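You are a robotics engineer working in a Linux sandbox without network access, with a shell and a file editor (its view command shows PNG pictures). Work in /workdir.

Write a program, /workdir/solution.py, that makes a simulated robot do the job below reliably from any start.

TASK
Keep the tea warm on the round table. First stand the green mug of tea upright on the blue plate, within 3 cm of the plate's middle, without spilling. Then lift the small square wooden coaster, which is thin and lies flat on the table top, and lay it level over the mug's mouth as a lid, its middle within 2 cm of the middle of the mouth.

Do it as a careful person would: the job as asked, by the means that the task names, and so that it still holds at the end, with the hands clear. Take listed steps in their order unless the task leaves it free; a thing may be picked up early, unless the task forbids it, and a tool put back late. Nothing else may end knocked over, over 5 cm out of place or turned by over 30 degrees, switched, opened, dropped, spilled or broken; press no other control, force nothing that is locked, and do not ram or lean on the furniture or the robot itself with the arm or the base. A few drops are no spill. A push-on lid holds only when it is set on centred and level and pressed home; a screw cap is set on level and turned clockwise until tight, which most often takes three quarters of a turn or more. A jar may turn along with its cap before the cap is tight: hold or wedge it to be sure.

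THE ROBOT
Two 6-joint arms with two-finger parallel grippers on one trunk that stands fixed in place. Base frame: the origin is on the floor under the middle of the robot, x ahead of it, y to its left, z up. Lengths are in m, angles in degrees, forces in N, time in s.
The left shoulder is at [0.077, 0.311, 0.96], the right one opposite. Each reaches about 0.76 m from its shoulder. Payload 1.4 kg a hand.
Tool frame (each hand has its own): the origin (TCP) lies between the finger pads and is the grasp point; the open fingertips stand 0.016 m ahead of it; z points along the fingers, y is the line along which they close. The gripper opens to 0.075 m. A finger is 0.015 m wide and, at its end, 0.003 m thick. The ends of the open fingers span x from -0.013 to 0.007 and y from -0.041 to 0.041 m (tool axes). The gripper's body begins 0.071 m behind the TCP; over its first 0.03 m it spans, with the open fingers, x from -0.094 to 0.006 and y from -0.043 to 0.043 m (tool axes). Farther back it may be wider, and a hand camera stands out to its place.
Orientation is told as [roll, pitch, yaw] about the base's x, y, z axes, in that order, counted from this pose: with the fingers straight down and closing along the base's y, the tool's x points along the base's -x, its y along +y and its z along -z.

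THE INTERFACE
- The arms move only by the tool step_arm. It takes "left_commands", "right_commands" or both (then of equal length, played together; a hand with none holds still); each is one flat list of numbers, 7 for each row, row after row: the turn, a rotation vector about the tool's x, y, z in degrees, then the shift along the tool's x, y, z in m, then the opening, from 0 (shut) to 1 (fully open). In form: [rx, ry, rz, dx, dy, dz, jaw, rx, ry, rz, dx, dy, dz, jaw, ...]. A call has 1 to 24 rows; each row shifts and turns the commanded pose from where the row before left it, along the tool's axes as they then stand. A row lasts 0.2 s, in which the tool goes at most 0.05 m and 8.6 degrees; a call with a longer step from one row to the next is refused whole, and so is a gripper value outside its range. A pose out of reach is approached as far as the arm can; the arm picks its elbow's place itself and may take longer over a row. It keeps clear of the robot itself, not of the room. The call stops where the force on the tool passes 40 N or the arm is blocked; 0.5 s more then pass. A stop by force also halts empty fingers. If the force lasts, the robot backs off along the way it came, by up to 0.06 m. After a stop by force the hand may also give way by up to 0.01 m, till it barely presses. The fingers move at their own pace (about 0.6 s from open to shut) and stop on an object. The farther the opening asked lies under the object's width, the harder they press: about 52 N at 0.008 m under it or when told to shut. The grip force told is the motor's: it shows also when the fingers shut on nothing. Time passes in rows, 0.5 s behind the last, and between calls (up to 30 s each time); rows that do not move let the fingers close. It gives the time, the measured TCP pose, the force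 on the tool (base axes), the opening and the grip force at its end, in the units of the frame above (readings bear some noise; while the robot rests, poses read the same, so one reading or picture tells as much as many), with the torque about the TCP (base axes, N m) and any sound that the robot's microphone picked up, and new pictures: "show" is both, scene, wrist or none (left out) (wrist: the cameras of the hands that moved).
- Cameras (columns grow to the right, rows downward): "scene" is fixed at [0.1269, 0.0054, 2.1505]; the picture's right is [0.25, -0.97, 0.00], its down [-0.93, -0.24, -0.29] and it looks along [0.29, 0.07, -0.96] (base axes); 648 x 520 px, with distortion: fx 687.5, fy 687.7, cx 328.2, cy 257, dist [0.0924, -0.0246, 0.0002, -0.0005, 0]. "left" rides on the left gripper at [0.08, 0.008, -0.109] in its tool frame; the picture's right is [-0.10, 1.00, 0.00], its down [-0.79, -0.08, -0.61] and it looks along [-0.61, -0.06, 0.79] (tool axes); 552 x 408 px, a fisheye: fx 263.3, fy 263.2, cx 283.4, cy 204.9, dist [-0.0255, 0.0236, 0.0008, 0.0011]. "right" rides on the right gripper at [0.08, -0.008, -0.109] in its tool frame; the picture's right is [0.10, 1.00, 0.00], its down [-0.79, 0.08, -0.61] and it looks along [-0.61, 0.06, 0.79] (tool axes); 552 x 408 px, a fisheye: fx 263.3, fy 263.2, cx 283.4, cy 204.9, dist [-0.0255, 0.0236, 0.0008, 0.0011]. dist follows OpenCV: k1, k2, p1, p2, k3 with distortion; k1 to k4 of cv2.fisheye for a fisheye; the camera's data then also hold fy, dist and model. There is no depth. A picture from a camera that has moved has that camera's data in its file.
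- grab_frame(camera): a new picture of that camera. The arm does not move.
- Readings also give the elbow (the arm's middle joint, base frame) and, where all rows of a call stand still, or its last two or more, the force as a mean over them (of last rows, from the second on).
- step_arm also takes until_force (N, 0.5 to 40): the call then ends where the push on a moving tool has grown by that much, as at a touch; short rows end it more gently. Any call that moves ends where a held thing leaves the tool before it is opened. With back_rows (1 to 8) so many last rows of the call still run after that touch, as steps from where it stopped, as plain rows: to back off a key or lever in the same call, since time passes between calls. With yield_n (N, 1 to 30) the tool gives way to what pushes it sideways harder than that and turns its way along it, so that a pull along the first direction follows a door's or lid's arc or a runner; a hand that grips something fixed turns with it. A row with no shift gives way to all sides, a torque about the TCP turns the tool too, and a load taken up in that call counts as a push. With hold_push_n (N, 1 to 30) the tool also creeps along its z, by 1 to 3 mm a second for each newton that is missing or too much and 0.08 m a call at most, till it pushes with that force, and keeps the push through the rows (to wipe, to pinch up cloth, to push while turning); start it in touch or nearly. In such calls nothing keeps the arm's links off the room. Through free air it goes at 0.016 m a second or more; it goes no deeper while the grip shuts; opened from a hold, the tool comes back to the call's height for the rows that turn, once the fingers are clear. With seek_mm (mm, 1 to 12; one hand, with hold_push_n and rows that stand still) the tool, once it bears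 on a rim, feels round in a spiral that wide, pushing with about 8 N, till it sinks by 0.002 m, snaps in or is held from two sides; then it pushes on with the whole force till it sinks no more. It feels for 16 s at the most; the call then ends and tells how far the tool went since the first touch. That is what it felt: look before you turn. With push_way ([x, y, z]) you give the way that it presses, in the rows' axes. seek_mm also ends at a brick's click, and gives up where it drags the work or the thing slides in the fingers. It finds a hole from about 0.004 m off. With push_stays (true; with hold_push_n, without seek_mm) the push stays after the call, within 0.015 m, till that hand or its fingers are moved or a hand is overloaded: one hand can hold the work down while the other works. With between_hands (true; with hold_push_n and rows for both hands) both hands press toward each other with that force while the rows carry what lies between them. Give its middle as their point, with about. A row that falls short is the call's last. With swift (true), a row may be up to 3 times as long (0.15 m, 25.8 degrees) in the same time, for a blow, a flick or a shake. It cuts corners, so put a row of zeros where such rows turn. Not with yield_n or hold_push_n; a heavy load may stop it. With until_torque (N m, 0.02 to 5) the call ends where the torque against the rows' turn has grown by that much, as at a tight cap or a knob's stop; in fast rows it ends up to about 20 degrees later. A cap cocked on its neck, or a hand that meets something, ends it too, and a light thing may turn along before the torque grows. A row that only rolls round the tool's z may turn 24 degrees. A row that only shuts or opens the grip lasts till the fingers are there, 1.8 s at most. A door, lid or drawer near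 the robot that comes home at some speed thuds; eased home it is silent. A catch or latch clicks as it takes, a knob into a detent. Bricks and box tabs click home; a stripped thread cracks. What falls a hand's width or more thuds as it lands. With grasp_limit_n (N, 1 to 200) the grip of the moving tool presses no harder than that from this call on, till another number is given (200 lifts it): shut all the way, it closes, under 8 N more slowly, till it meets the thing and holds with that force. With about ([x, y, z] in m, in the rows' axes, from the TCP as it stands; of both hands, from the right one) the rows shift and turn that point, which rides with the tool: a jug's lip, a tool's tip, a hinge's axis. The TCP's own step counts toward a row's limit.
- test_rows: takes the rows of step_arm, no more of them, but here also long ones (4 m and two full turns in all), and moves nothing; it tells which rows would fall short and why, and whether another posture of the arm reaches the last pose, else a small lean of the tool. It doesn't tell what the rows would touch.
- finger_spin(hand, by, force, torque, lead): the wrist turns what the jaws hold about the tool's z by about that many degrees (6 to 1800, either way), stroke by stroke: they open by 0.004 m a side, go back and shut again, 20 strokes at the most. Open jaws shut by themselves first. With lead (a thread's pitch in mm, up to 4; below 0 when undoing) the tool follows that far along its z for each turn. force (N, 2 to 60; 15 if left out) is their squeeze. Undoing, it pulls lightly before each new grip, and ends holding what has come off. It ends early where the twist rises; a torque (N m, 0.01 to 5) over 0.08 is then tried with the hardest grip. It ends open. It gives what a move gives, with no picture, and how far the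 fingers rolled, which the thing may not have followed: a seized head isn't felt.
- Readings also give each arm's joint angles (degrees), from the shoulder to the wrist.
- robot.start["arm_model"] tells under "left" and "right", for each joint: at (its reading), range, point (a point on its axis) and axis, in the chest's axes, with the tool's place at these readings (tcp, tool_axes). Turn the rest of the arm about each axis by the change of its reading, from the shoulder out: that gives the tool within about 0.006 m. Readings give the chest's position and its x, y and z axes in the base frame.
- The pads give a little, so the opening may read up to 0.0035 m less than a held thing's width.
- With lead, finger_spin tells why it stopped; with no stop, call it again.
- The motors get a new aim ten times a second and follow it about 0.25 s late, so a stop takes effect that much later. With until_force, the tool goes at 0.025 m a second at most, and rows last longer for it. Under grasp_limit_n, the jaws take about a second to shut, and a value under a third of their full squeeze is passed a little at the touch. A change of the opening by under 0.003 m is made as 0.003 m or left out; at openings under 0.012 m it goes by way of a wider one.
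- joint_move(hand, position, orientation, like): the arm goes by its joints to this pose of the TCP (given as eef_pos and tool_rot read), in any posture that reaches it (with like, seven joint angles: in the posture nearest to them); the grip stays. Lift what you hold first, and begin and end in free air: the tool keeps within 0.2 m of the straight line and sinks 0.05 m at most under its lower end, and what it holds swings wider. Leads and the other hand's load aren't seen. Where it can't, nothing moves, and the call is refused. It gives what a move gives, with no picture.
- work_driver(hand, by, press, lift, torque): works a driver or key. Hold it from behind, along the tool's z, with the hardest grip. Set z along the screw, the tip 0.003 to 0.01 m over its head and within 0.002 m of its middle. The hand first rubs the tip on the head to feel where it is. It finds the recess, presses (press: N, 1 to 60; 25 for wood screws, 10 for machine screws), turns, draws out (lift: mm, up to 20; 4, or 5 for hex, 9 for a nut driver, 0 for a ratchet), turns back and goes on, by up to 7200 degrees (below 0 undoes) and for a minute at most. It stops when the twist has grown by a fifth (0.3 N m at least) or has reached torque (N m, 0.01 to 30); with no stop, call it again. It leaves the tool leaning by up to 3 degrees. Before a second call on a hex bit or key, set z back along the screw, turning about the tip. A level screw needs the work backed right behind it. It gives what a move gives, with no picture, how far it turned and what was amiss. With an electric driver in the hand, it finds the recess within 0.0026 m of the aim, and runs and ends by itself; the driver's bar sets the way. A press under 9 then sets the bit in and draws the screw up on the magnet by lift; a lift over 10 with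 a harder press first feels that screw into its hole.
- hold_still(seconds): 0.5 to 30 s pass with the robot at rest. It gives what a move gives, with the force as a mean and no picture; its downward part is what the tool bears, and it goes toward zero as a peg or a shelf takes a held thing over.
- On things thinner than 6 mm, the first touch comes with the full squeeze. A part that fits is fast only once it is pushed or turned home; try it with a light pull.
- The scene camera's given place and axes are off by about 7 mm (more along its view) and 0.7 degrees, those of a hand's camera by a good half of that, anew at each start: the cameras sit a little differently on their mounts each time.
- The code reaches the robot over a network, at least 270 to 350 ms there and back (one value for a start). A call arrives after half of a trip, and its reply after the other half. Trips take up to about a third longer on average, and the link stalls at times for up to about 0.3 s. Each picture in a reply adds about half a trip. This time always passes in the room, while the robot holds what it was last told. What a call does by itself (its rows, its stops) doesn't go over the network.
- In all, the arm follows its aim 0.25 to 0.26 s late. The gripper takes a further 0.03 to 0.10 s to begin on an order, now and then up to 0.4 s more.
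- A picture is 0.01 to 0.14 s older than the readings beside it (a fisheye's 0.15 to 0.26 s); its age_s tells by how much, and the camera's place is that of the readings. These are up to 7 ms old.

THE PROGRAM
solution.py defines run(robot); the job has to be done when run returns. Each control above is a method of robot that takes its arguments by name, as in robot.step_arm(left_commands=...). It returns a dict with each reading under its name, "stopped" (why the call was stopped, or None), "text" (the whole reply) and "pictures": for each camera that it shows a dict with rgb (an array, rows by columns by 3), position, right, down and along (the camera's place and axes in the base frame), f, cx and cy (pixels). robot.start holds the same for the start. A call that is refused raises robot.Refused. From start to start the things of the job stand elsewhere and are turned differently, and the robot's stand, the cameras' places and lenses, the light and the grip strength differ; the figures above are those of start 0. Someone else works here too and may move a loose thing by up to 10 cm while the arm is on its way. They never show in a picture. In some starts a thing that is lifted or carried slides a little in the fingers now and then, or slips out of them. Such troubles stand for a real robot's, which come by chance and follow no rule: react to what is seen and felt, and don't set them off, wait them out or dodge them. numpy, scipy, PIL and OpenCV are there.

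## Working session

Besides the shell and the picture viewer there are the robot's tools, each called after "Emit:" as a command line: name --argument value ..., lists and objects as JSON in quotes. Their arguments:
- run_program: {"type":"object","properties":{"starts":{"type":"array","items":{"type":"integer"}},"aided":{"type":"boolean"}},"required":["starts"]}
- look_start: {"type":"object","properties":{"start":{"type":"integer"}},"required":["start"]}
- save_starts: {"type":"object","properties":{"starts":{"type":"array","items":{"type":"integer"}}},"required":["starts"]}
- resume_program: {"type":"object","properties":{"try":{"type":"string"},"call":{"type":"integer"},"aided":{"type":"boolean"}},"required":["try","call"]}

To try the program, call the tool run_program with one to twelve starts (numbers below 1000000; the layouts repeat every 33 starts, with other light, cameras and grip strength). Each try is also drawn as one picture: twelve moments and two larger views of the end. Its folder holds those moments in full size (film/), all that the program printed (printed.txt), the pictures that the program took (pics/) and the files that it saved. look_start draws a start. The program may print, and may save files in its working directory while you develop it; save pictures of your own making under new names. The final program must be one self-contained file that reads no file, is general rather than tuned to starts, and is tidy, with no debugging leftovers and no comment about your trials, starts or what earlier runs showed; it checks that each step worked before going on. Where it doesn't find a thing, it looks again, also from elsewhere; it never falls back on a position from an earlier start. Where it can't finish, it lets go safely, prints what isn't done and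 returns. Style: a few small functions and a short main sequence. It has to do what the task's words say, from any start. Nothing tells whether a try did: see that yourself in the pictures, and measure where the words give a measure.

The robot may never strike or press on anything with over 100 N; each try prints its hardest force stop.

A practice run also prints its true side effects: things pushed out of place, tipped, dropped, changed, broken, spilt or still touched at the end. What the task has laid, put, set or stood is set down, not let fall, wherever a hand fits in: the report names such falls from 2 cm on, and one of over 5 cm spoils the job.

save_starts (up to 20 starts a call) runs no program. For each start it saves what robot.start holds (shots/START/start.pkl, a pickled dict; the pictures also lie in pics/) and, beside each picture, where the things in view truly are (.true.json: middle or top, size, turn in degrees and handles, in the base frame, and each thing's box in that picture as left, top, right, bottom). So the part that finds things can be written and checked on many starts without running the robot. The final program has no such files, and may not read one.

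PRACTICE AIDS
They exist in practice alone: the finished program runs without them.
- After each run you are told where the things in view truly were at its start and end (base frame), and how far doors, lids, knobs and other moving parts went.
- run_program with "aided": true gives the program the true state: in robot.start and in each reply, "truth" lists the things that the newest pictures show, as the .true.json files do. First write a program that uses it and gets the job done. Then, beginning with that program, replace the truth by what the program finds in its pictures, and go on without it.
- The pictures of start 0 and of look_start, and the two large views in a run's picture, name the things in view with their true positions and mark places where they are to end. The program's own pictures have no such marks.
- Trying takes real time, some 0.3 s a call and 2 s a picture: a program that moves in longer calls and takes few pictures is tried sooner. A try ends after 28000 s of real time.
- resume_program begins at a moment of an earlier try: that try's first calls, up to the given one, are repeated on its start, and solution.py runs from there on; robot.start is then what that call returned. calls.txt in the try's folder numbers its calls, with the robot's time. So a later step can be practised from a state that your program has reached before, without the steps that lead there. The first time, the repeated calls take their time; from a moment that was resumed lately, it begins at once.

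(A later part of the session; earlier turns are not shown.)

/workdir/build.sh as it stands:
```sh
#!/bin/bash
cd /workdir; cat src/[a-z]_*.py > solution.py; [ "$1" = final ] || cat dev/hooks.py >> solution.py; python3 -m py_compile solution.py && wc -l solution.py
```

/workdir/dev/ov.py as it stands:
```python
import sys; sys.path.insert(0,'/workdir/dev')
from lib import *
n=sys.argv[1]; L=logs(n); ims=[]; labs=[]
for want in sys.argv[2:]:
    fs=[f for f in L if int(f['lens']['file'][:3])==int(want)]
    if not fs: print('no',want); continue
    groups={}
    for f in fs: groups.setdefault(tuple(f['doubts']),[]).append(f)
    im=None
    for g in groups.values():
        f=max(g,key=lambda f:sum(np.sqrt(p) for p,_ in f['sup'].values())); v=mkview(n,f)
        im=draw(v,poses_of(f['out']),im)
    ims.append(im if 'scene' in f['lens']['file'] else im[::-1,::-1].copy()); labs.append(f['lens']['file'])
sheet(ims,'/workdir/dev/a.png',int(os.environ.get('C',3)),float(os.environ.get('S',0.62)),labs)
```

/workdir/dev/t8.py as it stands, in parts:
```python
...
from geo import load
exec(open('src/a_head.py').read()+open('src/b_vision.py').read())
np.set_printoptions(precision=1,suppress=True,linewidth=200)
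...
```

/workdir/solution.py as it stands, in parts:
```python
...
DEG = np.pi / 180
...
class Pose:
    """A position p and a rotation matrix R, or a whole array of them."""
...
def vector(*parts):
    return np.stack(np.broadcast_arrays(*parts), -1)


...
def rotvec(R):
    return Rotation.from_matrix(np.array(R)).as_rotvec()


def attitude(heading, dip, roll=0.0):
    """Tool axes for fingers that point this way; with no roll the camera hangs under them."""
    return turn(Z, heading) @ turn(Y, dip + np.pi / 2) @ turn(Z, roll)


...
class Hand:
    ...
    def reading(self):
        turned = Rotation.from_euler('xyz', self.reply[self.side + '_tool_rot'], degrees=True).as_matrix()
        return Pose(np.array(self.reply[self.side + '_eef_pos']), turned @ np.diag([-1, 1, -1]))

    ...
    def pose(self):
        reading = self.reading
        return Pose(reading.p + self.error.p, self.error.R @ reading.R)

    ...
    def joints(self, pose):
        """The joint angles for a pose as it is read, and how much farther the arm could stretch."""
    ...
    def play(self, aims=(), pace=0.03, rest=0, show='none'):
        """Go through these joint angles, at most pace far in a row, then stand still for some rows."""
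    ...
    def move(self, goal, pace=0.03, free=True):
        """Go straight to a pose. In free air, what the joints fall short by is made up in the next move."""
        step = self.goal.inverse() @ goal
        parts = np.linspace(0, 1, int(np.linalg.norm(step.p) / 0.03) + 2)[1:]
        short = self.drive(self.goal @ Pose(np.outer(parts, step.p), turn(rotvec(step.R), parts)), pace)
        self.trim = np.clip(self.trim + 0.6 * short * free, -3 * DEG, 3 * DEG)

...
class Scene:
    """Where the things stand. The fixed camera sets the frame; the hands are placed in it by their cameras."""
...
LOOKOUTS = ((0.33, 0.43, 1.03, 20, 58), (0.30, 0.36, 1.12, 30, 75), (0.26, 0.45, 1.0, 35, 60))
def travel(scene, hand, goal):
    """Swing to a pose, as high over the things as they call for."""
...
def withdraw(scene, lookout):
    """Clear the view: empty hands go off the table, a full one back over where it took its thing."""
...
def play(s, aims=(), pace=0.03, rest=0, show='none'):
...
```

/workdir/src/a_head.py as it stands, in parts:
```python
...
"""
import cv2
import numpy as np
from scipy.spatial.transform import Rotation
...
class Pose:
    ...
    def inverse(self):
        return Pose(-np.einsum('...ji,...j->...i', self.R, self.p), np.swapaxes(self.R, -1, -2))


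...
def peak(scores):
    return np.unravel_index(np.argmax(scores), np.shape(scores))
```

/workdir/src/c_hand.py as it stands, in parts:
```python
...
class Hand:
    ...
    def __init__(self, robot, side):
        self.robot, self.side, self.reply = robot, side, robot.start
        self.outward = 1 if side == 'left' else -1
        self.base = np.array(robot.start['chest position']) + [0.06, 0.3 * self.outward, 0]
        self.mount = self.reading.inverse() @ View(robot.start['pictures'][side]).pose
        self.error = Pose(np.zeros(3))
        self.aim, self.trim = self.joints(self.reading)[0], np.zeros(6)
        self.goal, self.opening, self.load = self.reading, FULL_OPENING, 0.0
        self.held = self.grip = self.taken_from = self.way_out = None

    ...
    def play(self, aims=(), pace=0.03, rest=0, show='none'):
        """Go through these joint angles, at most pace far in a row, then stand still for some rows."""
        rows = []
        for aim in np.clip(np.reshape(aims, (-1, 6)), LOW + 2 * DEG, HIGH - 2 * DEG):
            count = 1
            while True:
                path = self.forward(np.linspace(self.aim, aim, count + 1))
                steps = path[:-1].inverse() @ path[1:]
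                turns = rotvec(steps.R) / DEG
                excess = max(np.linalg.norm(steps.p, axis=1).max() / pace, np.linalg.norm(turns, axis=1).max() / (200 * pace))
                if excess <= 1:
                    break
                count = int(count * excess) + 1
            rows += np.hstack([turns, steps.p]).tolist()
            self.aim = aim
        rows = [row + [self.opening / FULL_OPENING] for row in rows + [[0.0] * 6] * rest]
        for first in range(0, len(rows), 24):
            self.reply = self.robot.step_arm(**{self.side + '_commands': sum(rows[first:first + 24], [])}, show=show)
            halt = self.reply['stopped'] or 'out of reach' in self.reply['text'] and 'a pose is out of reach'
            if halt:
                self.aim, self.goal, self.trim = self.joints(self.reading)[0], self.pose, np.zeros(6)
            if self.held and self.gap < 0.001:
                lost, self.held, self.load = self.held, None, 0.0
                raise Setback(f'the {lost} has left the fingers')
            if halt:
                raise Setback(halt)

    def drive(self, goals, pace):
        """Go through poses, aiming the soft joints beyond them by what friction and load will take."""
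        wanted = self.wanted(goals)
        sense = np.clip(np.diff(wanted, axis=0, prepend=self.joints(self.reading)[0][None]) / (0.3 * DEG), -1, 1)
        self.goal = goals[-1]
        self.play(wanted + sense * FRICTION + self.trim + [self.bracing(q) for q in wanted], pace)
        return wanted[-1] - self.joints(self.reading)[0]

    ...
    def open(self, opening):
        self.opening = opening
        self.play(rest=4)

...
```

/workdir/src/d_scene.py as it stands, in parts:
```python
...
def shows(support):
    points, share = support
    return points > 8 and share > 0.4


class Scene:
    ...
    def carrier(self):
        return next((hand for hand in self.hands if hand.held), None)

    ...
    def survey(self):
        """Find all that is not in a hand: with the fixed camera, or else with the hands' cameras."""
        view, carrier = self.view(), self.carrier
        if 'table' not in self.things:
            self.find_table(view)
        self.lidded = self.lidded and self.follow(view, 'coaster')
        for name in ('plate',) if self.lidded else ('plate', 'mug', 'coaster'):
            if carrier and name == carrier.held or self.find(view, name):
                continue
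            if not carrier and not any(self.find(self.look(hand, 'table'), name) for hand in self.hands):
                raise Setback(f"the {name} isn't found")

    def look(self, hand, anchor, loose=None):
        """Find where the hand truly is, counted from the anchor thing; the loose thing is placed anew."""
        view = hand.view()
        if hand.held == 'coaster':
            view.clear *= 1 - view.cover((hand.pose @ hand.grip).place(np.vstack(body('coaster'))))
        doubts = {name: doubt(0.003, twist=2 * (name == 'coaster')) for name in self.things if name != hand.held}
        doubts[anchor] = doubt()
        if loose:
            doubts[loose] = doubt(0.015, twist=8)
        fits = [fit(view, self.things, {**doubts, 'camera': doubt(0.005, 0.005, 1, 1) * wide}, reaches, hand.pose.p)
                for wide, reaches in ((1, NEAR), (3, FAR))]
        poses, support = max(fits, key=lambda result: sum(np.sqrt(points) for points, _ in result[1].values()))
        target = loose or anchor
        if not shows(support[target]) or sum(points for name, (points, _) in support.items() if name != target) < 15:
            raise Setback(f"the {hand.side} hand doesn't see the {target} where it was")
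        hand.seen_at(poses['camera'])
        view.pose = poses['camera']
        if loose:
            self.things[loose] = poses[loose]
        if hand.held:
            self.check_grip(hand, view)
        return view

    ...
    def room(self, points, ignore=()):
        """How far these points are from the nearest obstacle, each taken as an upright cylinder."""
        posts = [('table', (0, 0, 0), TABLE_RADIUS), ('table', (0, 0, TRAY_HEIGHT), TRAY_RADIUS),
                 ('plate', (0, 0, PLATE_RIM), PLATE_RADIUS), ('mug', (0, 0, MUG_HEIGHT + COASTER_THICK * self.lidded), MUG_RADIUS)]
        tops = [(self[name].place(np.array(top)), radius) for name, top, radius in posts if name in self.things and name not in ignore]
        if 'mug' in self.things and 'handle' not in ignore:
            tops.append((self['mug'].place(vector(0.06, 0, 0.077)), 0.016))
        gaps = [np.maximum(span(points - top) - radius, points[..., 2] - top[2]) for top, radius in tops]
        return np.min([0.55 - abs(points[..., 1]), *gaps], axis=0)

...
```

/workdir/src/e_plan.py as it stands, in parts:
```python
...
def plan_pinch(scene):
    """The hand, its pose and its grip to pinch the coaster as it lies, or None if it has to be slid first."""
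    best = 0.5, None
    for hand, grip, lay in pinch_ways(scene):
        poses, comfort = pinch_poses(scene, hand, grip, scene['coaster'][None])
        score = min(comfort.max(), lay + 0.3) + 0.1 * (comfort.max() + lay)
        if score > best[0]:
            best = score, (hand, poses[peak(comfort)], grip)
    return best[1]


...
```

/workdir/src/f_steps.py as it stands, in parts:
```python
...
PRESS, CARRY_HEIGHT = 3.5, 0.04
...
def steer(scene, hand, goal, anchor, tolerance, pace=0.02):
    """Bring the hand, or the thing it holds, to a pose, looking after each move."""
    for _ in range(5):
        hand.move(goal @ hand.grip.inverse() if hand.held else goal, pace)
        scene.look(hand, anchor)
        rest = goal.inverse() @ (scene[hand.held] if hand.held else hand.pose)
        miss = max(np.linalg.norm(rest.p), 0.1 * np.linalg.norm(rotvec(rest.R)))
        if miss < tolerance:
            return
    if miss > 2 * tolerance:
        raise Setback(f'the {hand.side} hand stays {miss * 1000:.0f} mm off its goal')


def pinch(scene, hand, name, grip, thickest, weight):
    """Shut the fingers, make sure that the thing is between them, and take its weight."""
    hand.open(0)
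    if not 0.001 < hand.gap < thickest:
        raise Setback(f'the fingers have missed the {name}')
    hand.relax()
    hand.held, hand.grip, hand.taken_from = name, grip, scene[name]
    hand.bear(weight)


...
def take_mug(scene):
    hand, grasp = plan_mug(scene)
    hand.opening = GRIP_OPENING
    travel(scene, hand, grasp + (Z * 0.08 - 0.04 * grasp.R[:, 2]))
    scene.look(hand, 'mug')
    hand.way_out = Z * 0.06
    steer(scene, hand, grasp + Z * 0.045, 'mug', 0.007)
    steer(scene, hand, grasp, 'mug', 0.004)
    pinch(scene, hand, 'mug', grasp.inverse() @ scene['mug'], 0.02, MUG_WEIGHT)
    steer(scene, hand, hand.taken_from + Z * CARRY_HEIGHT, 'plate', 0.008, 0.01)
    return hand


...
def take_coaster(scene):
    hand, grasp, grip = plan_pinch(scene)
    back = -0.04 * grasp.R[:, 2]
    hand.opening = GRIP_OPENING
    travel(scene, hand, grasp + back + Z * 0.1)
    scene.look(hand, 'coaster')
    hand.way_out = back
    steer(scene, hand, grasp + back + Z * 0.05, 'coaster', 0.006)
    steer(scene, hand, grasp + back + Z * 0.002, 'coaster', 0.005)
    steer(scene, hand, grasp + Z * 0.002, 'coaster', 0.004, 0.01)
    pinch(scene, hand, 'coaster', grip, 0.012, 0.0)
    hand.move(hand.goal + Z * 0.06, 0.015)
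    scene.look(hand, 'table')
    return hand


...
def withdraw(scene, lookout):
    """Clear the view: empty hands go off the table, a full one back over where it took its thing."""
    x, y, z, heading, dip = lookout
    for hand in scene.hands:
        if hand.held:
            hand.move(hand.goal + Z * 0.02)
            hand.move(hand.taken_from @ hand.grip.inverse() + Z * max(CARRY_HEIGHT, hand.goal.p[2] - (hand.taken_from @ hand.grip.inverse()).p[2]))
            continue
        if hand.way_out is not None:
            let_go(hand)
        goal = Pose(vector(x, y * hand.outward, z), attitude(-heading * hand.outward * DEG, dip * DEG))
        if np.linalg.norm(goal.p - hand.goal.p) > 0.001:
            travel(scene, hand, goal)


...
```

```bash
cd /workdir && cut -c1-280 runs/011_*/printed.txt | sed -n 32,110p;  C=3 S=0.6 python3 dev/ov.py 11 114 116 120 122 124 126
```

```text
 31 t58 l withdraw/travel/drive [ 329  427 1030] miss [-1 -3  0] F [0.0, -0.6, -1.0] gap 0.0396 trim [0. 0. 0. 0. 0. 0.]  q [ 36.6  -8.9  11.  157.8 -29.2  49.9]
SURVEY {'table': ([1018, 16, 780], 0), 'plate': ([583, -19, 780], 0), 'mug': ([588, -21, 786], -105), 'coaster': ([633, -227, 780], 6)} inset 134 p88/1.00 m32/0.95 c47/0.81
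TRUTH {'green mug': ([0.579, -0.028, 0.832], -103.0, 0), 'waffle plate': ([0.577, -0.009, 0.786], 129.0, None), 'wooden coaster': ([0.627, -0.217, 0.783], 97.0, 0)}
 33 t64 r slide_coaster/travel/drive [ 634 -223  883] miss [-1  0  0] F [-7.2, -1.1, -1.8] gap 0.0000 trim [0. 0. 0. 0. 0. 0.]  q [  7.8  51.2 -32.7 126.5  -1.3   2.2]
   look 034_right coaster err [  7 -11  -6] [-0.6  2.3 -0.7] chg [  7 -11  -6] miss [  6 -11  -6] [-0.3  2.2 -0.4] t119/0.73 p38/0.97 m41/0.83 c67/0.91|t119/0.72 p38/0.97 m41/0.83 c67/0.91  
 35 t67 r steer/move/drive [ 637 -222  831] miss [2 1 3] F [-1.2, -0.8, 3.6] gap 0.0000 trim [0. 0. 0. 0. 0. 0.]  q [  9.1  50.4 -19.7 111.6  -1.6   3. ]
   look 036_right coaster err [  7 -13  -5] [-0.5  2.4 -1. ] chg [ 0 -1  1] miss [ 1 -1  2] [ 0.2 -0.2 -0.3] t119/0.80 p35/1.00 m24/0.68 c74/0.90|t118/0.80 p36/1.03 m24/0.68 c74/0.90  
 37 t70 r slide_coaster/move/drive [ 634 -223  803] miss [-1  0  0] F [-4.2, -2.8, 3.4] gap 0.0000 trim [-0.   0.1  0.2 -0.  -0.1 -0.1]  q [  9.2  52.5 -16.8 106.9  -1.7   2.9]
 38 t71 r bear/move/drive [ 634 -224  802] miss [-1 -1 -1] F [-9.4, -1.9, 4.7] gap 0.0000 trim [-0.   0.1  0.2 -0.  -0.1 -0.1]  q [  9.2  53.  -17.8 108.   -1.8   2.8]
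 39 t74 r slide_coaster/move/drive [ 587 -250  803] miss [ 3  4 -1] F [7.7, 2.2, 1.4] gap 0.0000 trim [-0.   0.1  0.2 -0.  -0.1 -0.1]  q [ 6.6 41.5  4.3 95.8  0.6  0.6]
   look 040_right table err [ 9 -5 -7] [-0.4  1.9 -1.7] chg [ 2  7 -2] miss [ 4 12 -2] [ 0.8 -1.3 -0.1] t78/0.56 p29/0.90 m37/0.76 c31/0.44|t78/0.57 p28/0.89 m37/0.76 c31/0.44  inset 82.5
 41 t77 r slide_coaster/move/drive [ 548 -278  801] miss [-1  4 -3] F [5.8, 1.1, 2.1] gap 0.0000 trim [-0.   0.1  0.2 -0.  -0.1 -0.1]  q [ 2.4 34.4 16.3 92.4  3.3 -3.1]
   look 042_right table err [ 6 -5 -4] [-0.7  2.3 -1.7] chg [-3  0  3] miss [-4  4  0] [0.3 0.4 0.1] t56/0.37 p30/0.83 m63/0.91 c59/0.82|t87/0.56 p31/0.88 m29/0.43 c61/0.84  inset 31.3
 43 t80 r slide_coaster/move/drive [ 544 -278  803] miss [0 5 0] F [5.0, 2.5, 4.0] gap 0.0000 trim [-0.   0.1  0.2 -0.  -0.1 -0.1]  q [ 2.1 34.4 16.6 92.   4.  -3.3]
   look 044_right table err [  8 -14  -4] [-0.   2.1  0.6] chg [ 2 -9  0] miss [ 2 -4  0] [1.5 0.1 2.7] t65/0.42 p33/0.92 m30/0.44 c60/0.83|t88/0.56 p28/0.80 m31/0.46 c60/0.83  inset 27.9
 45 t83 r slide_coaster/let_go/relax [ 547 -286  805] miss [0 1 1] F [-3.6, -0.1, 0.1] gap 0.0000 trim [0. 0. 0. 0. 0. 0.]  q [ 2.1 34.2 16.9 91.5  4.2 -3.3]
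 46 t85 r let_go/move/drive [ 546 -286  862] miss [ 0  1 -1] F [-0.1, 0.6, -2.6] gap 0.0000 trim [0. 0. 0. 0. 0. 0.]  q [  2.3  27.8  11.7 103.6   3.9  -3.3]
 47 t88 r withdraw/travel/drive [ 331 -430 1028] miss [ 1  0 -2] F [2.9, -0.1, 1.0] gap 0.0000 trim [0. 0. 0. 0. 0. 0.]  q [-32.2 -10.3  14.2 153.3  25.3 -46.5]
SURVEY {'table': ([1018, 16, 780], 0), 'plate': ([583, -19, 780], 0), 'mug': ([588, -21, 786], -105), 'coaster': ([545, -283, 780], 7)} inset 30 p88/1.00 m32/0.95 c42/0.68
TRUTH {'green mug': ([0.579, -0.028, 0.832], -103.0, 0), 'waffle plate': ([0.577, -0.009, 0.786], 129.0, None), 'wooden coaster': ([0.54, -0.274, 0.783], 98.0, 0)}
 49 t94 r take_coaster/travel/drive [ 473 -355  888] miss [-1 -3 -5] F [-2.2, 0.4, 4.0] gap 0.0400 trim [0. 0. 0. 0. 0. 0.]  q [-30.1  33.5  43.6  37.7  64.1  65.9]
   look 050_right coaster err [ 11 -11  -2] [ 1.6  2.3 -0.8] chg [4 3 1] miss [ 3  1 -4] [ 1.3  0.4 -1.5] t78/0.74 p8/1.16 m0/0.00 c66/0.95|t79/0.74 p7/1.00 m0/0.00 c66/0.95  
 51 t97 r steer/move/drive [ 475 -354  842] miss [ 2 -1 -1] F [-1.7, 1.0, 3.2] gap 0.0400 trim [0. 0. 0. 0. 0. 0.]  q [-30.3  43.3  41.3  33.4  65.1  61.6]
   look 052_right coaster err [10 -8 -3] [ 1.5  2.4 -1.4] chg [-1  3  0] miss [ 1  2 -1] [-0.3  0.3 -0.7] t45/0.47 p9/0.89 m0/0.00 c58/0.95|t46/0.45 p9/0.89 m0/0.00 c58/0.94  
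 53 t100 r steer/move/drive [ 475 -353  796] miss [ 2 -1  1] F [-1.9, 0.7, 4.2] gap 0.0400 trim [-0.  -0.1  0.3 -0.5  0.2  0.2]  q [-30.8  54.4  37.3  26.1  66.1  61.4]
   look 054_right coaster err [ 7 -8 -3] [ 1.5  2.3 -1.4] chg [-3 -1 -1] miss [-2 -1  0] [-0.1 -0.3 -0.3] t31/0.61 p0/0.00 m1/1.59 c44/0.77|t34/0.65 p0/0.00 m1/1.58 c44/0.77  
 55 t104 r steer/move/drive [ 505 -329  789] miss [0 0 2] F [-2.6, -1.1, 2.7] gap 0.0400 trim [-0.  -0.1  0.3 -0.2  0.3  0. ]  q [-24.9  58.3  32.   22.4  61.2  67.1]
   look 056_right coaster err [  8 -11  -4] [ 1.1  2.5 -1.6] chg [ 2 -2 -1] miss [ 2 -2  1] [-0.3 -0.2 -0. ] t31/0.67 p0/0.00 m0/0.00 c49/0.79|t31/0.67 p0/0.00 m0/0.00 c48/0.78  
 57 t107 r take_coaster/pinch/open [ 509 -331  798] miss [ 5 -2 12] F [-0.8, -0.7, 1.7] gap 0.0049 trim [-0.  -0.   0.3  0.3  0.1 -0.2]  q [-24.9  58.2  31.4  19.4  62.6  68.6]
 58 t109 r take_coaster/pinch/relax [ 510 -331  801] miss [0 0 3] F [-0.3, 0.7, 0.3] gap 0.0046 trim [0. 0. 0. 0. 0. 0.]  q [-24.9  58.   31.3  19.1  63.1  69. ]
 59 t110 r bear/move/drive [ 510 -331  801] miss [0 0 3] F [0.7, -1.4, 2.4] gap 0.0046 trim [0. 0. 0. 0. 0. 0.]  q [-24.8  58.   31.3  19.   63.   69.2]
 60 t112 r take_coaster/move/drive [ 507 -331  855] miss [-3  1 -3] F [1.8, 0.1, -3.8] gap 0.0046 trim [0. 0. 0. 0. 0. 0.]  q [-24.9  45.4  36.1  28.1  62.5  69. ]
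   look 061_right table err [  8 -11  -4] [ 1.1  2.5 -1.6] chg [0 0 0] miss [-3  1 -3] [ 0.5  0.8 -0.2] t47/0.64 p9/0.96 m0/0.00|t45/0.62 p9/0.94 m0/0.00 held [ 545 -283  780] tilt [0. 0.] grip [12 -3 60] 
Setback: the right hand doesn't see the table where it was
 62 t114 r withdraw/move/drive [ 509 -333  880] miss [ 0 -1  1] F [1.8, 0.5, -4.5] gap 0.0046 trim [ 0.  -0.2 -0.3  0.1  0.1 -0.2]  q [-25.   40.3  36.   33.   62.7  68. ]
 63 t120 r withdraw/move/drive [ 593 -268  793] miss [0 0 0] F [-8.4, 0.1, -0.6] gap 0.0000 trim [0. 0. 0. 0. 0. 0.] stopped in row 22 (right hand): the held thing left the tool; the commanded pose is now the measured one q [-10.7  89.  -76.2 171.7  68.3 -69.6] stopped in row 22 
Setback: the coaster has left the fingers
 64 t120 r withdraw/let_go/relax [ 591 -272  783] miss [-2 -5 -9] F [0.4, 3.6, -3.8] gap 0.0000 trim [0. 0. 0. 0. 0. 0.]  q [-10.8  87.8 -72.8 169.6  66.1 -69.6]
 65 t122 r let_go/move/drive [ 566 -296  804] miss [ 5 -5  3] F [6.8, -2.9, -1.7] gap 0.0000 trim [0. 0. 0. 0. 0. 0.]  q [-13.9  72.9 -47.3 164.   65.5 -77.8]
 66 t126 r withdraw/travel/drive [ 325 -426 1033] miss [-5  4  3] F [1.7, -0.9, 2.1] gap 0.0000 trim [0. 0. 0. 0. 0. 0.]  q [-32.1 -16.1  18.7 150.2  24.5 -50.3]
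SURVEY {'table': ([1018, 16, 780], 0), 'plate': ([583, -19, 780], 0), 'mug': ([588, -21, 786], -105), 'coaster': ([562, -250, 780], 67)} inset 61 p88/1.00 m32/0.95 c43/0.72
TRUTH {'green mug': ([0.579, -0.028, 0.832], -103.0, 0), 'waffle plate': ([0.577, -0.009, 0.786], 129.0, None), 'wooden coaster': ([0.556, -0.24, 0.783], 158.0, 0)}
 68 t132 r slide_coaster/travel/drive [ 567 -250  888] miss [ 1 -4  4] F [2.3, 0.4, 0.4] gap 0.0000 trim [0. 0. 0. 0. 0. 0.]  q [  9.   31.5  -1.2 114.4  -5.9  -1.5]
   look 069_right coaster err [  7 -12  -5] [-0.6  2.2 -0.8] chg [-1 -1 -1] miss [-1 -5  3] [-5.6 -3.6  1.4] t143/0.74 p44/0.95 m81/0.76 c65/0.91|t144/0.75 p43/0.94 m82/0.76 c65/0.92  
 70 t135 r steer/move/drive [ 569 -253  830] miss [ 3 -7  2] F [-3.3, -0.5, 1.3] gap 0.0000 trim [0. 0. 0. 0. 0. 0.]  q [  8.2  37.1   3.3 104.8  -4.2  -0.8]
   look 071_right coaster err [  7 -10  -5] [-0.5  2.  -0.7] chg [0 2 0] miss [ 3 -5  2] [-4.  -3.1  1. ] t103/0.68 p34/0.86 m34/0.55 c75/0.94|t103/0.68 p34/0.86 m34/0.55 c75/0.94  
 72 t138 r steer/move/drive [ 570 -248  832] miss [ 4 -2  3] F [4.8, 0.4, 1.2] gap 0.0000 trim [-0.3  0.7 -1.7  2.6  2.1  1.5]  q [  7.6  38.1   0.3 108.3  -2.2   0.9]
   look 073_right coaster err [  6 -10  -5] [-0.5  2.2 -0.7] chg [0 0 0] miss [ 4 -2  3] [-1.6 -1.3  0.1] t104/0.68 p37/0.87 m34/0.58 c74/0.92|t104/0.68 p37/0.87 m34/0.58 c74/0.92  
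 74 t141 r slide_coaster/move/drive [ 568 -249  803] miss [ 2 -3 -1] F [0.5, 0.7, 2.2] gap 0.0000 trim [-0.5  0.9 -1.9  3.   3.   2. ]  q [  7.2  41.    2.4 103.9  -1.3   1.3]
 75 t142 r bear/move/drive [ 567 -249  803] miss [ 1 -3 -1] F [-5.1, -0.8, 1.5] gap 0.0000 trim [-0.5  0.9 -1.9  3.   3.   2. ]  q [  7.1  41.1   2.3 104.3  -1.    1.3]
 76 t144 r slide_coaster/move/drive [ 548 -258  803] miss [ 7  0 -1] F [6.7, 2.1, 2.0] gap 0.0000 trim [-0.5  0.9 -1.9  3.   3.   2. ]  q [ 6.1 36.7 10.5 99.2 -0.3  0.6]
   look 077_right table err [  8 -14  -4] [-0.3  2.2  0.2] chg [ 1 -4  1] miss [ 9 -4  0] [ 0.1 -1.3  0.7] t92/0.58 p36/0.93 m35/0.49 c58/0.82|t95/0.59 p36/0.93 m36/0.51 c58/0.82  inset 40.6
 78 t146 r slide_coaster/move/drive [ 539 -263  803] miss [10 -2  0] F [6.1, 0.2, 0.9] gap 0.0000 trim [-0.5  0.9 -1.9  3.   3.   2. ]  q [ 6.4 34.6 14.6 96.6 -1.   1.5]
   look 079_right table err [  8 -16  -4] [-0.3  2.1  0.1] chg [ 0 -3  0] miss [10 -4  0] [ 0.  -2.1 -0.3] t82/0.53 p37/0.94 m26/0.38 c56/0.78|t85/0.54 p37/0.94 m28/0.40 c56/0.78  inset 31.2
 80 t149 r slide_coaster/move/drive [ 534 -265  804] miss [ 9 -3  0] F [7.9, 0.0, 0.8] gap 0.0000 trim [-0.5  0.9 -1.9  3.   3.   2. ]  q [ 6.7 33.8 15.8 96.4 -1.5  1.8]
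   look 081_right table err [  8 -18  -4] [-0.4  2.2  0.2] chg [ 0 -2  0] miss [ 9 -5  0] [-0.3 -2.  -0.5] t90/0.57 p37/0.95 m32/0.47 c61/0.84|t87/0.56 p37/0.95 m32/0.47 c61/0.86  inset 26.9
 82 t153 r slide_coaster/let_go/relax [ 541 -273  806] miss [ 8 -7  3] F [-4.3, -1.5, 1.5] gap 0.0000 trim [0. 0. 0. 0. 0. 0.]  q [ 6.9 33.5 17.3 92.4 -4.3 -0.6]
 83 t155 r let_go/move/drive [ 538 -273  864] miss [ 5 -6  1] F [-1.3, -1.9, -3.1] gap 0.0000 trim [0. 0. 0. 0. 0. 0.]  q [  7.2  26.4  13.2 103.6  -4.7  -0.4]
 84 t158 r withdraw/travel/drive [ 325 -424 1028] miss [-5  6 -2] F [0.8, 0.5, -1.4] gap 0.0000 trim [0. 0. 0. 0. 0. 0.]  q [-30.2 -16.9  20.4 148.6  23.5 -45.8]
SURVEY {'table': ([1018, 16, 780], 0), 'plate': ([583, -19, 780], 0), 'mug': ([588, -21, 786], -105), 'coaster': ([531, -260, 780], 67)} inset 29 p88/1.00 m32/0.95 c38/0.62
TRUTH {'green mug': ([0.579, -0.028, 0.832], -103.0, 0), 'waffle plate': ([0.577, -0.009, 0.786], 129.0, None), 'wooden coaster': ([0.526, -0.251, 0.783], 157.0, 0)}
 86 t163 r take_coaster/travel/drive [ 454 -323  893] miss [ 4 -6  0] F [-1.2, 0.5, -0.1] gap 0.0400 trim [0. 0. 0. 0. 0. 0.]  q [-26.4  29.9  38.1  63.7  72.5  42.8]
   look 087_right coaster err [10 -9  0] [ 0.7  2.5 -1.4] chg [2 9 4] miss [6 2 4] [-3.2 -2.9 -1.3] t63/0.60 p26/0.86 m43/0.61 c72/0.95|t62/0.59 p27/0.86 m44/0.61 c72/0.95  
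 88 t166 r steer/move/drive [ 458 -324  843] miss [ 8 -7  0] F [-1.1, 0.2, 2.4] gap 0.0400 trim [0. 0. 0. 0. 0. 0.]  q [-27.5  40.9  33.6  64.6  73.9  34. ]
   look 089_right coaster err [ 9 -8  0] [ 0.9  2.5 -1.2] chg [ 0  1 -1] miss [ 8 -6 -1] [-4.1 -3.5  0.7] t24/0.28 p19/0.89 m24/0.45 c56/1.01|t23/0.27 p19/0.88 m25/0.47 c55/0.99  
 90 t169 r steer/move/drive [ 450 -318  839] miss [ 0 -1 -4] F [0.6, -1.9, 1.8] gap 0.0400 trim [ 0.1  0.4  1.4 -2.6  0.7  3. ]  q [-27.5  41.1  35.3  63.7  74.4  35.8]
   look 091_right coaster err [11 -7 -1] [ 0.9  2.5 -1.1] chg [ 1  1 -1] miss [ 1  0 -5] [-2.1 -1.5  0.6] t24/0.28 p21/0.81 m24/0.46 c50/1.00|t23/0.28 p21/0.86 m27/0.51 c50/1.00  
 92 t172 r steer/move/drive [ 453 -321  793] miss [ 2 -4 -2] F [-1.3, -0.7, 4.1] gap 0.0400 trim [ 0.1  0.5  1.7 -3.   1.1  3. ]  q [-27.9  51.1  32.3  57.5  74.9  34.3]
   look 093_right coaster err [11 -6 -1] [ 0.7  2.4 -1.4] chg [0 1 0] miss [ 3 -3 -2] [-2.6 -2.4  0.5] t17/0.32 p0/0.00 m25/0.48 c57/0.77|t28/0.48 p0/0.00 m23/0.43 c33/0.45  
 94 t175 r steer/move/drive [ 445 -316  789] miss [-6  1 -6] F [1.8, -0.2, -1.3] gap 0.0400 trim [ 0.3  0.7  2.6 -3.   1.1  3. ]  q [-28.   51.3  33.   59.8  75.3  33. ]
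   look 095_right coaster err [11 -4 -1] [ 0.7  2.4 -1.6] chg [0 2 0] miss [-6  3 -6] [-1.3 -0.5  0.7] t15/0.28 p0/0.00 m28/0.53 c54/0.74|t27/0.37 p0/0.00 m20/0.40 c27/0.47  
 96 t178 r steer/move/drive [ 447 -315  790] miss [-3  1 -5] F [0.3, 2.0, -1.1] gap 0.0400 trim [ 0.4  0.7  2.7 -3.   1.1  3. ]  q [-28.   51.3  31.5  63.1  75.6  31. ]
   look 097_right coaster err [11 -3 -2] [ 0.8  2.5 -1.6] chg [0 1 0] miss [-3  2 -6] [-1.4 -0.6  1.2] t16/0.29 p0/0.00 m28/0.53 c53/0.72|t26/0.36 p0/0.00 m20/0.40 c27/0.46  
 98 t180 r steer/move/drive [ 442 -314  788] miss [-9  2 -7] F [2.1, -0.8, -2.5] gap 0.0400 trim [ 0.4  0.7  3.  -3.   1.2  3. ]  q [-28.5  51.4  33.1  61.   75.8  32. ]
   look 099_right coaster err [11 -3 -2] [ 0.9  2.5 -1.7] chg [0 0 0] miss [-9  3 -7] [-0.9 -0.2  0.6] t15/0.27 p0/0.00 m26/0.51 c53/0.73|t27/0.36 p0/0.00 m21/0.42 c26/0.46  
100 t183 r steer/move/drive [ 448 -316  791] miss [-3  1 -4] F [0.2, 1.9, -1.4] gap 0.0400 trim [ 0.5  0.6  2.6 -3.   1.2  3. ]  q [-28.2  51.   31.7  62.8  75.8  31.4]
   look 101_right coaster err [12 -4 -2] [ 0.9  2.5 -1.8] chg [ 1 -1  0] miss [-2  0 -4] [-1.2 -0.8  0.9] t16/0.30 p0/0.00 m29/0.56 c55/0.76|t28/0.38 p0/0.00 m21/0.42 c29/0.47  
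102 t186 r steer/move/drive [ 468 -287  784] miss [-7 -1 -2] F [-2.5, 0.6, 2.2] gap 0.0400 trim [ 0.5  0.6  2.9 -3.   1.2  3. ]  q [-22.6  54.6  32.2  44.6  72.5  45.7]
   look 103_right coaster err [16 -1 -4] [ 1.3  2.5 -1.9] chg [ 4  3 -1] miss [-3  2 -4] [-0.8 -1.2  1.3] t31/0.61 p0/0.00 m32/0.56 c39/0.50|t32/0.47 p0/0.00 m22/0.41 c23/0.36  
```

View /workdir/dev/a.png

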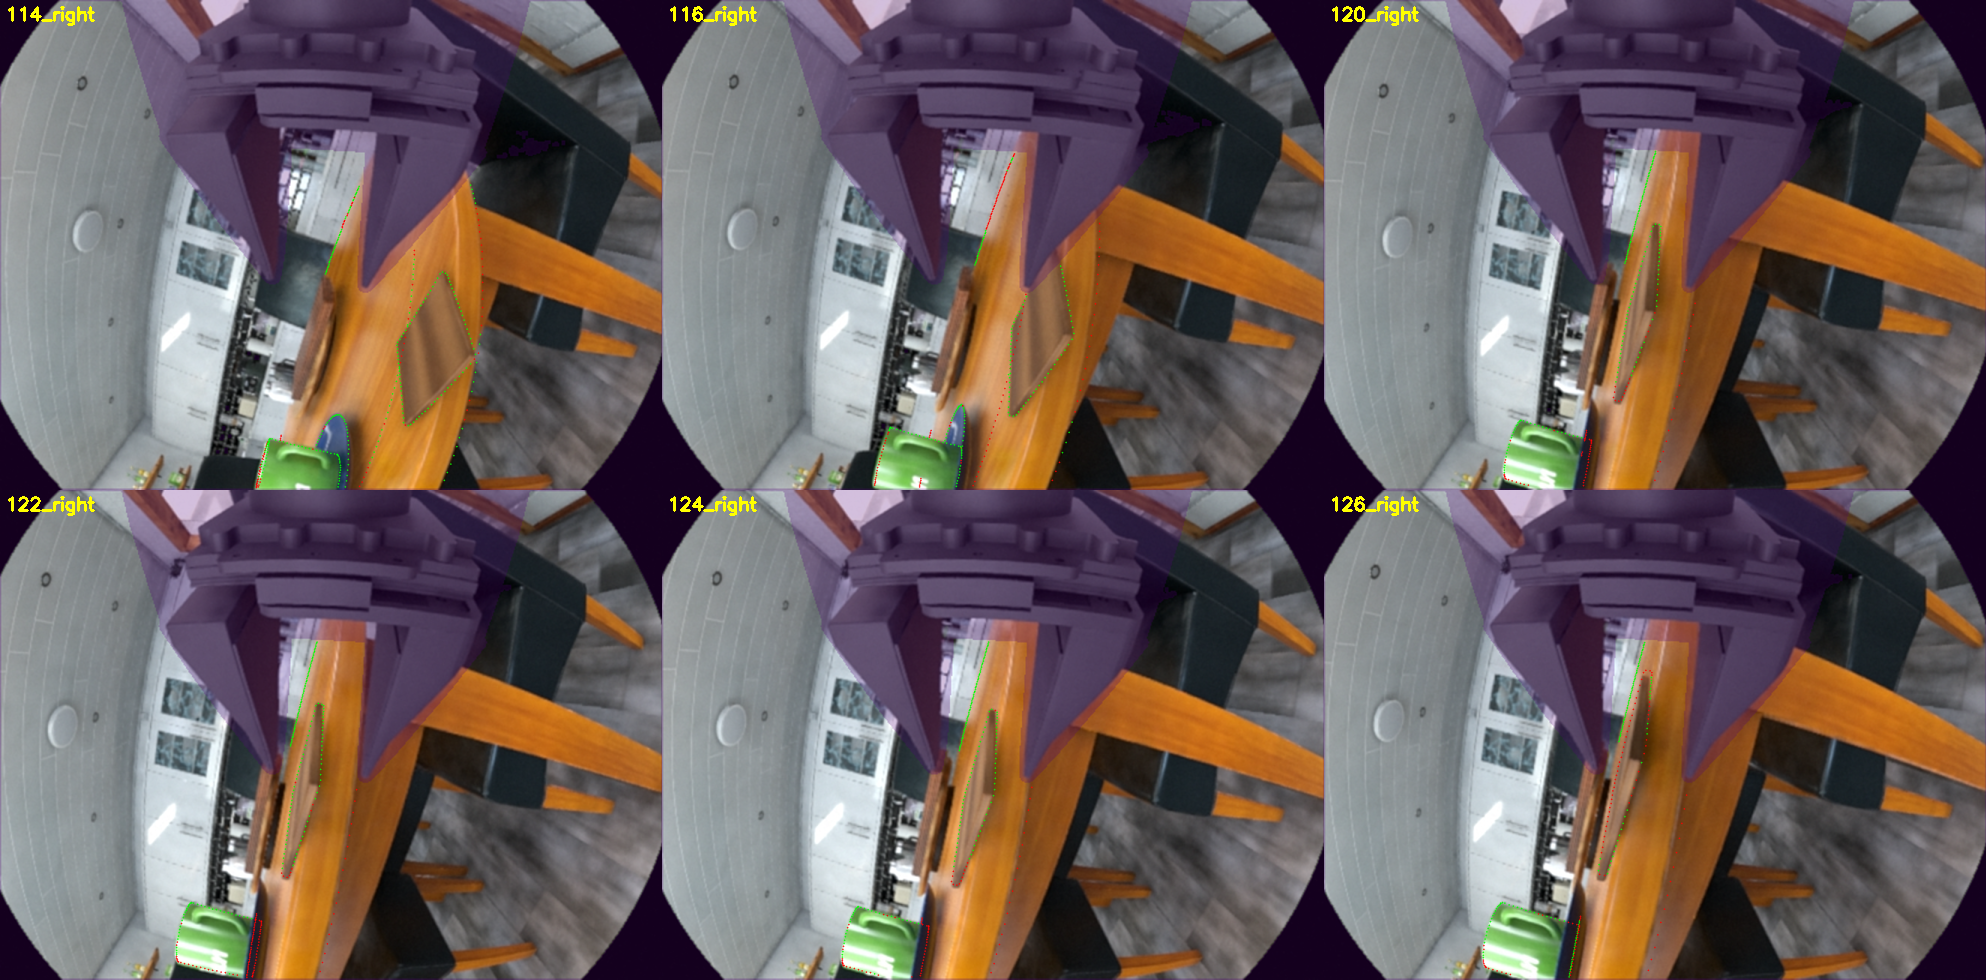

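```bash
cd /workdir && cat src/[a-z]_*.py > solution.py && cat >> solution.py <<'E'

def run(robot):
    np.set_printoptions(precision=2, suppress=True, linewidth=200)
    scene = Scene(robot)
    hand = scene.hands[1]
    def show(tag):
        print(tag, 't', hand.reply['time'], hand.reading.p * 1000, 'aim-read', (hand.aim - hand.joints(hand.reading)[0]) / DEG, hand.reply['right_joint angles'], hand.gap)
    def sync():
        r = hand.reply
        hand.aim = hand.joints(hand.reading)[0]; hand.goal = hand.pose
        hand.reply = robot.joint_move(hand='right', position=r['right_eef_pos'], orientation=r['right_tool_rot'], like=r['right_joint angles'])
        print([l for l in hand.reply['text'].split('\n') if not l.startswith(('left_', 'right_', 'chest'))])
    show('start')
    hand.opening = 0.02
    withdraw(scene, LOOKOUTS[0]); show('look')
    sync(); show('sync')
    hand.play(rest=2); show('rest')
    for d in (X, -X, Y, -Y, Z, -Z):
        hand.move(hand.goal + 0.05 * d, free=False); show('move'); print((hand.pose.p - hand.goal.p) * 1000, rotvec(hand.pose.R @ hand.goal.R.T) / DEG)
    g = Pose(vector(0.473, -0.355, 0.9), attitude(44 * DEG, 12 * DEG, 90 * DEG))
    travel(scene, hand, g); show('pinch')
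    sync(); show('sync')
    hand.play(rest=2); show('rest')
    for d in (X, -X, Y, -Y, Z, -Z):
        hand.move(hand.goal + 0.03 * d, free=False); show('move'); print((hand.pose.p - hand.goal.p) * 1000, rotvec(hand.pose.R @ hand.goal.R.T) / DEG)
E
```

```text
(no output)
```

Emit:
run_program --starts '[2]' --aided true

```text
start 2: the program ran to its end; ended at 31 s after 19 calls; force stops 0; side effects: none; picture: runs/012_start2/film.png
truly, at the start (base frame, m): green mug middle [0.625, 0.204, 0.826], turned -90.0 degrees; waffle plate top [0.577, -0.009, 0.786], turned 129.0 degrees; wooden coaster middle [0.627, -0.217, 0.783], turned 97.0 degrees; side plate middle [0.577, -0.009, 0.79], turned 129.0 degrees
truly, at the end (base frame, m): green mug middle [0.625, 0.204, 0.826], turned -90.0 degrees; waffle plate top [0.577, -0.009, 0.786], turned 129.0 degrees; wooden coaster middle [0.627, -0.217, 0.783], turned 97.0 degrees; side plate middle [0.577, -0.009, 0.79], turned 129.0 degrees
7] [-33.4, -5.6, 0.0, 100.1, 65.5, 65.3, -48.8] 0.0201
move t 9.9 [ 380.1 -432.6 1030.2] aim-read [ 0.42  0.65 -0.47 -0.44 -0.49  0.52] [-28.7, 3.1, 0.0, 91.6, 63.0, 66.9, -44.0] 0.0201
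[ 0.1 -1.3  1.4] [-0.06 -0.34  0.1 ]
move t 11.4 [ 329.6 -430.1 1027.9] aim-read [-0.4  -0.31  0.19  0.69  0.48 -0.47] [-33.3, -5.9, 0.0, 100.5, 65.3, 65.5, -48.6] 0.0201
[-0.4  1.2 -0.9] [-0.11  0.07 -0.05]
move t 12.6 [ 326.7 -383.1 1027.7] aim-read [ 0.89 -0.31  0.25 -0.73 -0.6   0.91] [-24.4, -12.2, 0.0, 106.2, 62.5, 68.7, -39.5] 0.0201
[-3.3 -1.8 -1.1] [0.13 0.15 0.  ]
move t 13.9 [ 331.3 -431.4 1027.1] aim-read [-0.48  0.37 -0.78  0.81  0.69 -0.59] [-33.2, -5.4, 0.0, 100.3, 65.0, 65.7, -48.4] 0.0201
[ 1.3 -0.1 -1.7] [-0.18  0.25 -0.15]
move t 15.2 [ 330.2 -433.2 1077.9] aim-read [ 0.1   0.19 -0.37  0.29  0.34  0.01] [-33.6, -2.3, 0.0, 85.4, 77.2, 65.6, -48.8] 0.0201
[ 0.2 -1.9 -0.9] [-0.13  0.38 -0.2 ]
move t 16.4 [ 331.2 -432.5 1028.4] aim-read [-0.02 -0.93  0.88 -0.32  0.11  0.25] [-33.4, -5.3, 0.0, 99.9, 65.4, 65.4, -49.0] 0.0201
[ 1.2 -1.2 -0.4] [-0.19  0.04  0.2 ]
pinch t 20.9 [ 471.3 -357.1  899.3] aim-read [ 0.39  0.78  0.48 -1.06  0.06  0.63] [-31.8, 33.9, 0.0, 120.9, -24.0, 18.9, 50.7] 0.0201
['time: 22.0']
sync t 22.0 [ 471.7 -357.8  899.6] aim-read [0.05 0.03 0.05 0.1  0.07 0.02] [-31.9, 33.9, 0.0, 120.9, -24.2, 18.9, 50.8] 0.0201
rest t 23.3 [ 471.7 -357.8  899.5] aim-read [0.05 0.01 0.05 0.12 0.07 0.02] [-31.9, 33.9, 0.0, 120.9, -24.2, 18.9, 50.8] 0.0201
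move t 24.5 [ 502.3 -358.1  902.4] aim-read [ 0.22  0.79 -0.35 -0.32 -0.49  0.09] [-29.7, 37.6, 0.0, 114.4, -25.5, 20.4, 54.9] 0.0201
[ 1.  -1.   3.1] [-0.08 -0.49  0.1 ]
move t 25.8 [ 469.2 -355.6  898. ] aim-read [-0.18 -0.42  0.19 -0.12  0.41 -0.26] [-31.8, 33.7, 0.0, 121.5, -23.9, 19.0, 51.0] 0.0201
[-2.1  1.5 -1.3] [ 0.37  0.77 -0.1 ]
move t 27.1 [ 468.7 -326.3  898.2] aim-read [ 0.24 -0.54  0.14 -0.34 -0.48  0.22] [-27.9, 32.3, 0.0, 127.0, -34.6, 21.7, 57.6] 0.0201
[-2.6  0.8 -1.1] [0.29 0.28 0.1 ]
move t 28.3 [ 471.5 -355.7  898.8] aim-read [-0.37  0.79 -1.23  1.53  0.71 -0.51] [-31.6, 33.7, 0.0, 121.6, -25.2, 19.3, 51.0] 0.0201
[ 0.2  1.4 -0.5] [-0.43 -0.27 -0.2 ]
move t 29.6 [ 472.9 -355.8  927.8] aim-read [-0.31 -0.93 -0.37  0.33  0.27 -0.03] [-31.5, 29.2, 0.0, 119.7, -18.0, 19.1, 50.8] 0.0201
[ 1.6  1.3 -1.5] [-0.07  0.21  0.1 ]
move t 30.9 [ 470.8 -354.   898.7] aim-read [-0.36  0.73  0.25 -0.09  0.17 -0.17] [-31.5, 33.7, 0.0, 121.4, -24.1, 19.0, 50.8] 0.0201
[-0.5  3.1 -0.6] [0.   0.14 0.2 ]
```

```bash
cd /workdir && python3 - <<'E'
s=open('src/c_hand.py').read()
s=s.replace("""                self.aim, self.goal, self.trim = self.joints(self.reading)[0], self.pose, np.zeros(6)
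""","""                self.aim_anew()
""")
s=s.replace("""    def drive(self, goals, pace):""","""    def aim_anew(self):
        \"\"\"After a halt the commanded pose is not known: set it to the pose that is read.\"\"\"
        self.aim, self.goal, self.trim = self.joints(self.reading)[0], self.pose, np.zeros(6)
        position, orientation, like = (self.reply[self.side + key] for key in ('_eef_pos', '_tool_rot', '_joint angles'))
        with suppress(self.robot.Refused):
            self.reply = self.robot.joint_move(hand=self.side, position=position, orientation=orientation, like=like)

    def drive(self, goals, pace):""")
s=s.replace("self.held = self.grip = self.taken_from = self.way_out = None","self.held = self.grip = self.taken_at = self.way_out = None")
open('src/c_hand.py','w').write(s)
s=open('src/a_head.py').read()
s=s.replace('import cv2\n','from contextlib import suppress\n\nimport cv2\n')
open('src/a_head.py','w').write(s)

s=open('src/d_scene.py').read()
s=s.replace("""        if not shows(support[target]) or sum(points for name, (points, _) in support.items() if name != target) < 15:
""","""        around = sum(points for name, (points, _) in support.items() if name != target or name == 'table')
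        if around < 15 or not (target == 'table' or shows(support[target])):
""")
s=s.replace("""        posts = [('table',""","""        if self.carrier and self.carrier.held == 'mug':
            ignore = ('mug', 'handle')
        posts = [('table',""")
open('src/d_scene.py','w').write(s)

s=open('src/e_plan.py').read()
s=s.replace("""            best = score, (hand, poses[peak(comfort)], grip)""","""            dip, _, corner = peak(comfort)
            best = score, (hand, poses[dip, 0, corner], poses[0, 0, corner].inverse() @ scene['coaster'])""")
open('src/e_plan.py','w').write(s)

s=open('src/f_steps.py').read()
s=s.replace("hand.held, hand.grip, hand.taken_from = name, grip, scene[name]","hand.held, hand.grip, hand.taken_at = name, grip, grasp")
s=s.replace("def pinch(scene, hand, name, grip, thickest, weight):","def pinch(hand, name, grasp, grip, thickest, weight):")
s=s.replace("pinch(scene, hand, 'mug', grasp.inverse()","pinch(hand, 'mug', grasp, grasp.inverse()")
s=s.replace("pinch(scene, hand, 'coaster', grip,","pinch(hand, 'coaster', grasp, grip,")
s=s.replace("steer(scene, hand, hand.taken_from + Z * CARRY_HEIGHT,","steer(scene, hand, scene['mug'] + Z * CARRY_HEIGHT,")
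s=s.replace("""    steer(scene, hand, grasp + Z * 0.002, 'coaster', 0.004, 0.01)
""","""    steer(scene, hand, grasp + Z * 0.002, None, 0.003, 0.01)
""")
s=s.replace("""        scene.look(hand, anchor)
        rest = goal""","""        if anchor:
            scene.look(hand, anchor)
        rest = goal""")
s=s.replace("""    hand.move(hand.goal + Z * 0.06, 0.015)
    scene.look(hand, 'table')
""","""    hand.move(hand.goal + Z * 0.035, 0.01)
    hand.move(hand.goal + Z * 0.015 - back, 0.015)
    scene.look(hand, 'table')
""")
a=s.index("            hand.move(hand.goal + Z * 0.02)"); b=s.index("            continue\n        if hand.way_out")
s=s[:a]+"            travel(scene, hand, hand.taken_at + Z * 0.05)\n"+s[b:]
open('src/f_steps.py','w').write(s)
E
./build.sh
```

```text
1025 solution.py
```

Emit:
run_program --starts '[2]' --aided true

```text
start 2: the program crashed; ended at 110 s after 59 calls; force stops 0; side effects: coaster is still touched; picture: runs/013_start2/film.png
truly, at the start (base frame, m): green mug middle [0.625, 0.204, 0.826], turned -90.0 degrees; waffle plate top [0.577, -0.009, 0.786], turned 129.0 degrees; wooden coaster middle [0.627, -0.217, 0.783], turned 97.0 degrees; side plate middle [0.577, -0.009, 0.79], turned 129.0 degrees
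truly, at the end (base frame, m): green mug middle [0.577, -0.027, 0.832], turned -105.0 degrees; waffle plate top [0.577, -0.009, 0.786], turned 129.0 degrees; wooden coaster middle [0.532, -0.265, 0.82], turned 98.0 degrees; side plate middle [0.577, -0.009, 0.79], turned 129.0 degrees
truly, parts that move: bamboo turntable turns from 0 (shut) to 360 (open) degrees: 0 at the start, 0 to 0 on the way, 0 at the end
. 0. 0.]  q [-29.3  33.8  39.5  48.   69.7  59.2]
   look 050_right coaster err [ 11 -10  -1] [ 1.3  2.4 -0.9] chg [ 2 11  2] miss [ 2  9 -2] [ 1.6  0.5 -1.6] t72/0.70 p19/0.94 m20/0.84 c66/0.94|t72/0.70 p19/0.93 m19/0.80 c66/0.95  
 51 t97 r steer/move/drive [ 471 -351  842] miss [ 1 -1 -1] F [0.6, 0.0, 0.3] gap 0.0400 trim [0. 0. 0. 0. 0. 0.]  q [-30.5  43.3  35.4  49.4  71.1  51. ]
   look 052_right coaster err [ 9 -8 -2] [ 1.3  2.4 -1.1] chg [-1  2  0] miss [ 0  1 -2] [-0.1  0.3 -0.3] t39/0.45 p17/0.94 m16/0.74 c58/0.98|t40/0.45 p17/0.93 m16/0.74 c58/0.98  
 53 t100 r steer/move/drive [ 472 -351  796] miss [ 2 -1  1] F [-1.9, -0.1, 3.7] gap 0.0400 trim [-0.  -0.1  0.3 -0.5  0.1  0.3]  q [-30.7  53.4  32.   43.   71.6  50.5]
   look 054_right coaster err [11 -8 -3] [ 1.1  2.3 -0.9] chg [ 1  0 -1] miss [ 3 -1  0] [-0.2  0.   0.2] t23/0.48 p0/0.00 m19/0.79 c44/0.72|t23/0.48 p0/0.00 m19/0.79 c45/0.73  
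 55 t104 r steer/move/drive [ 498 -323  789] miss [0 0 2] F [-4.0, 0.3, 5.0] gap 0.0400 trim [-0.  -0.   0.6 -1.1  0.2  0.3]  q [-25.2  57.4  30.1  31.3  67.3  60.2]
 56 t106 r take_coaster/pinch/open [ 502 -324  799] miss [ 3 -1 12] F [-0.8, 1.0, 2.4] gap 0.0049 trim [ 0.   0.1  0.4 -0.5 -0.   0.2]  q [-25.2  57.2  29.3  28.6  68.7  61.8]
 57 t107 r take_coaster/pinch/relax [ 501 -324  802] miss [0 0 3] F [1.2, -0.8, 0.1] gap 0.0047 trim [0. 0. 0. 0. 0. 0.]  q [-25.3  57.1  29.3  27.6  69.3  62.3]
 58 t108 r bear/move/drive [ 502 -324  802] miss [0 0 3] F [-0.5, 1.3, 0.5] gap 0.0047 trim [0. 0. 0. 0. 0. 0.]  q [-25.2  57.   29.1  28.3  69.4  62. ]
 59 t110 r take_coaster/move/drive [ 498 -322  832] miss [-3  1 -1] F [2.0, 0.3, -4.6] gap 0.0046 trim [0. 0. 0. 0. 0. 0.]  q [-25.2  49.3  32.6  34.5  68.5  61.5]
cpu 5 s
Traceback (most recent call last):
  File "solution.py", line 1021, in run
    _run(Proxy(robot))
    ~~~~^^^^^^^^^^^^^^
  File "solution.py", line 931, in run
    step(scene)
    ~~~~^^^^^^^
  File "solution.py", line 890, in lay_lid
    hand = scene.carrier or take_coaster(scene)
                            ~~~~~~~~~~~~^^^^^^^
  File "solution.py", line 884, in take_coaster
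    hand.move(hand.goal + Z * 0.015 - back, 0.015)
              ~~~~~~~~~~~~~~~~~~~~~~^~~~~~
TypeError: unsupported operand type(s) for -: 'Pose' and 'float'
```

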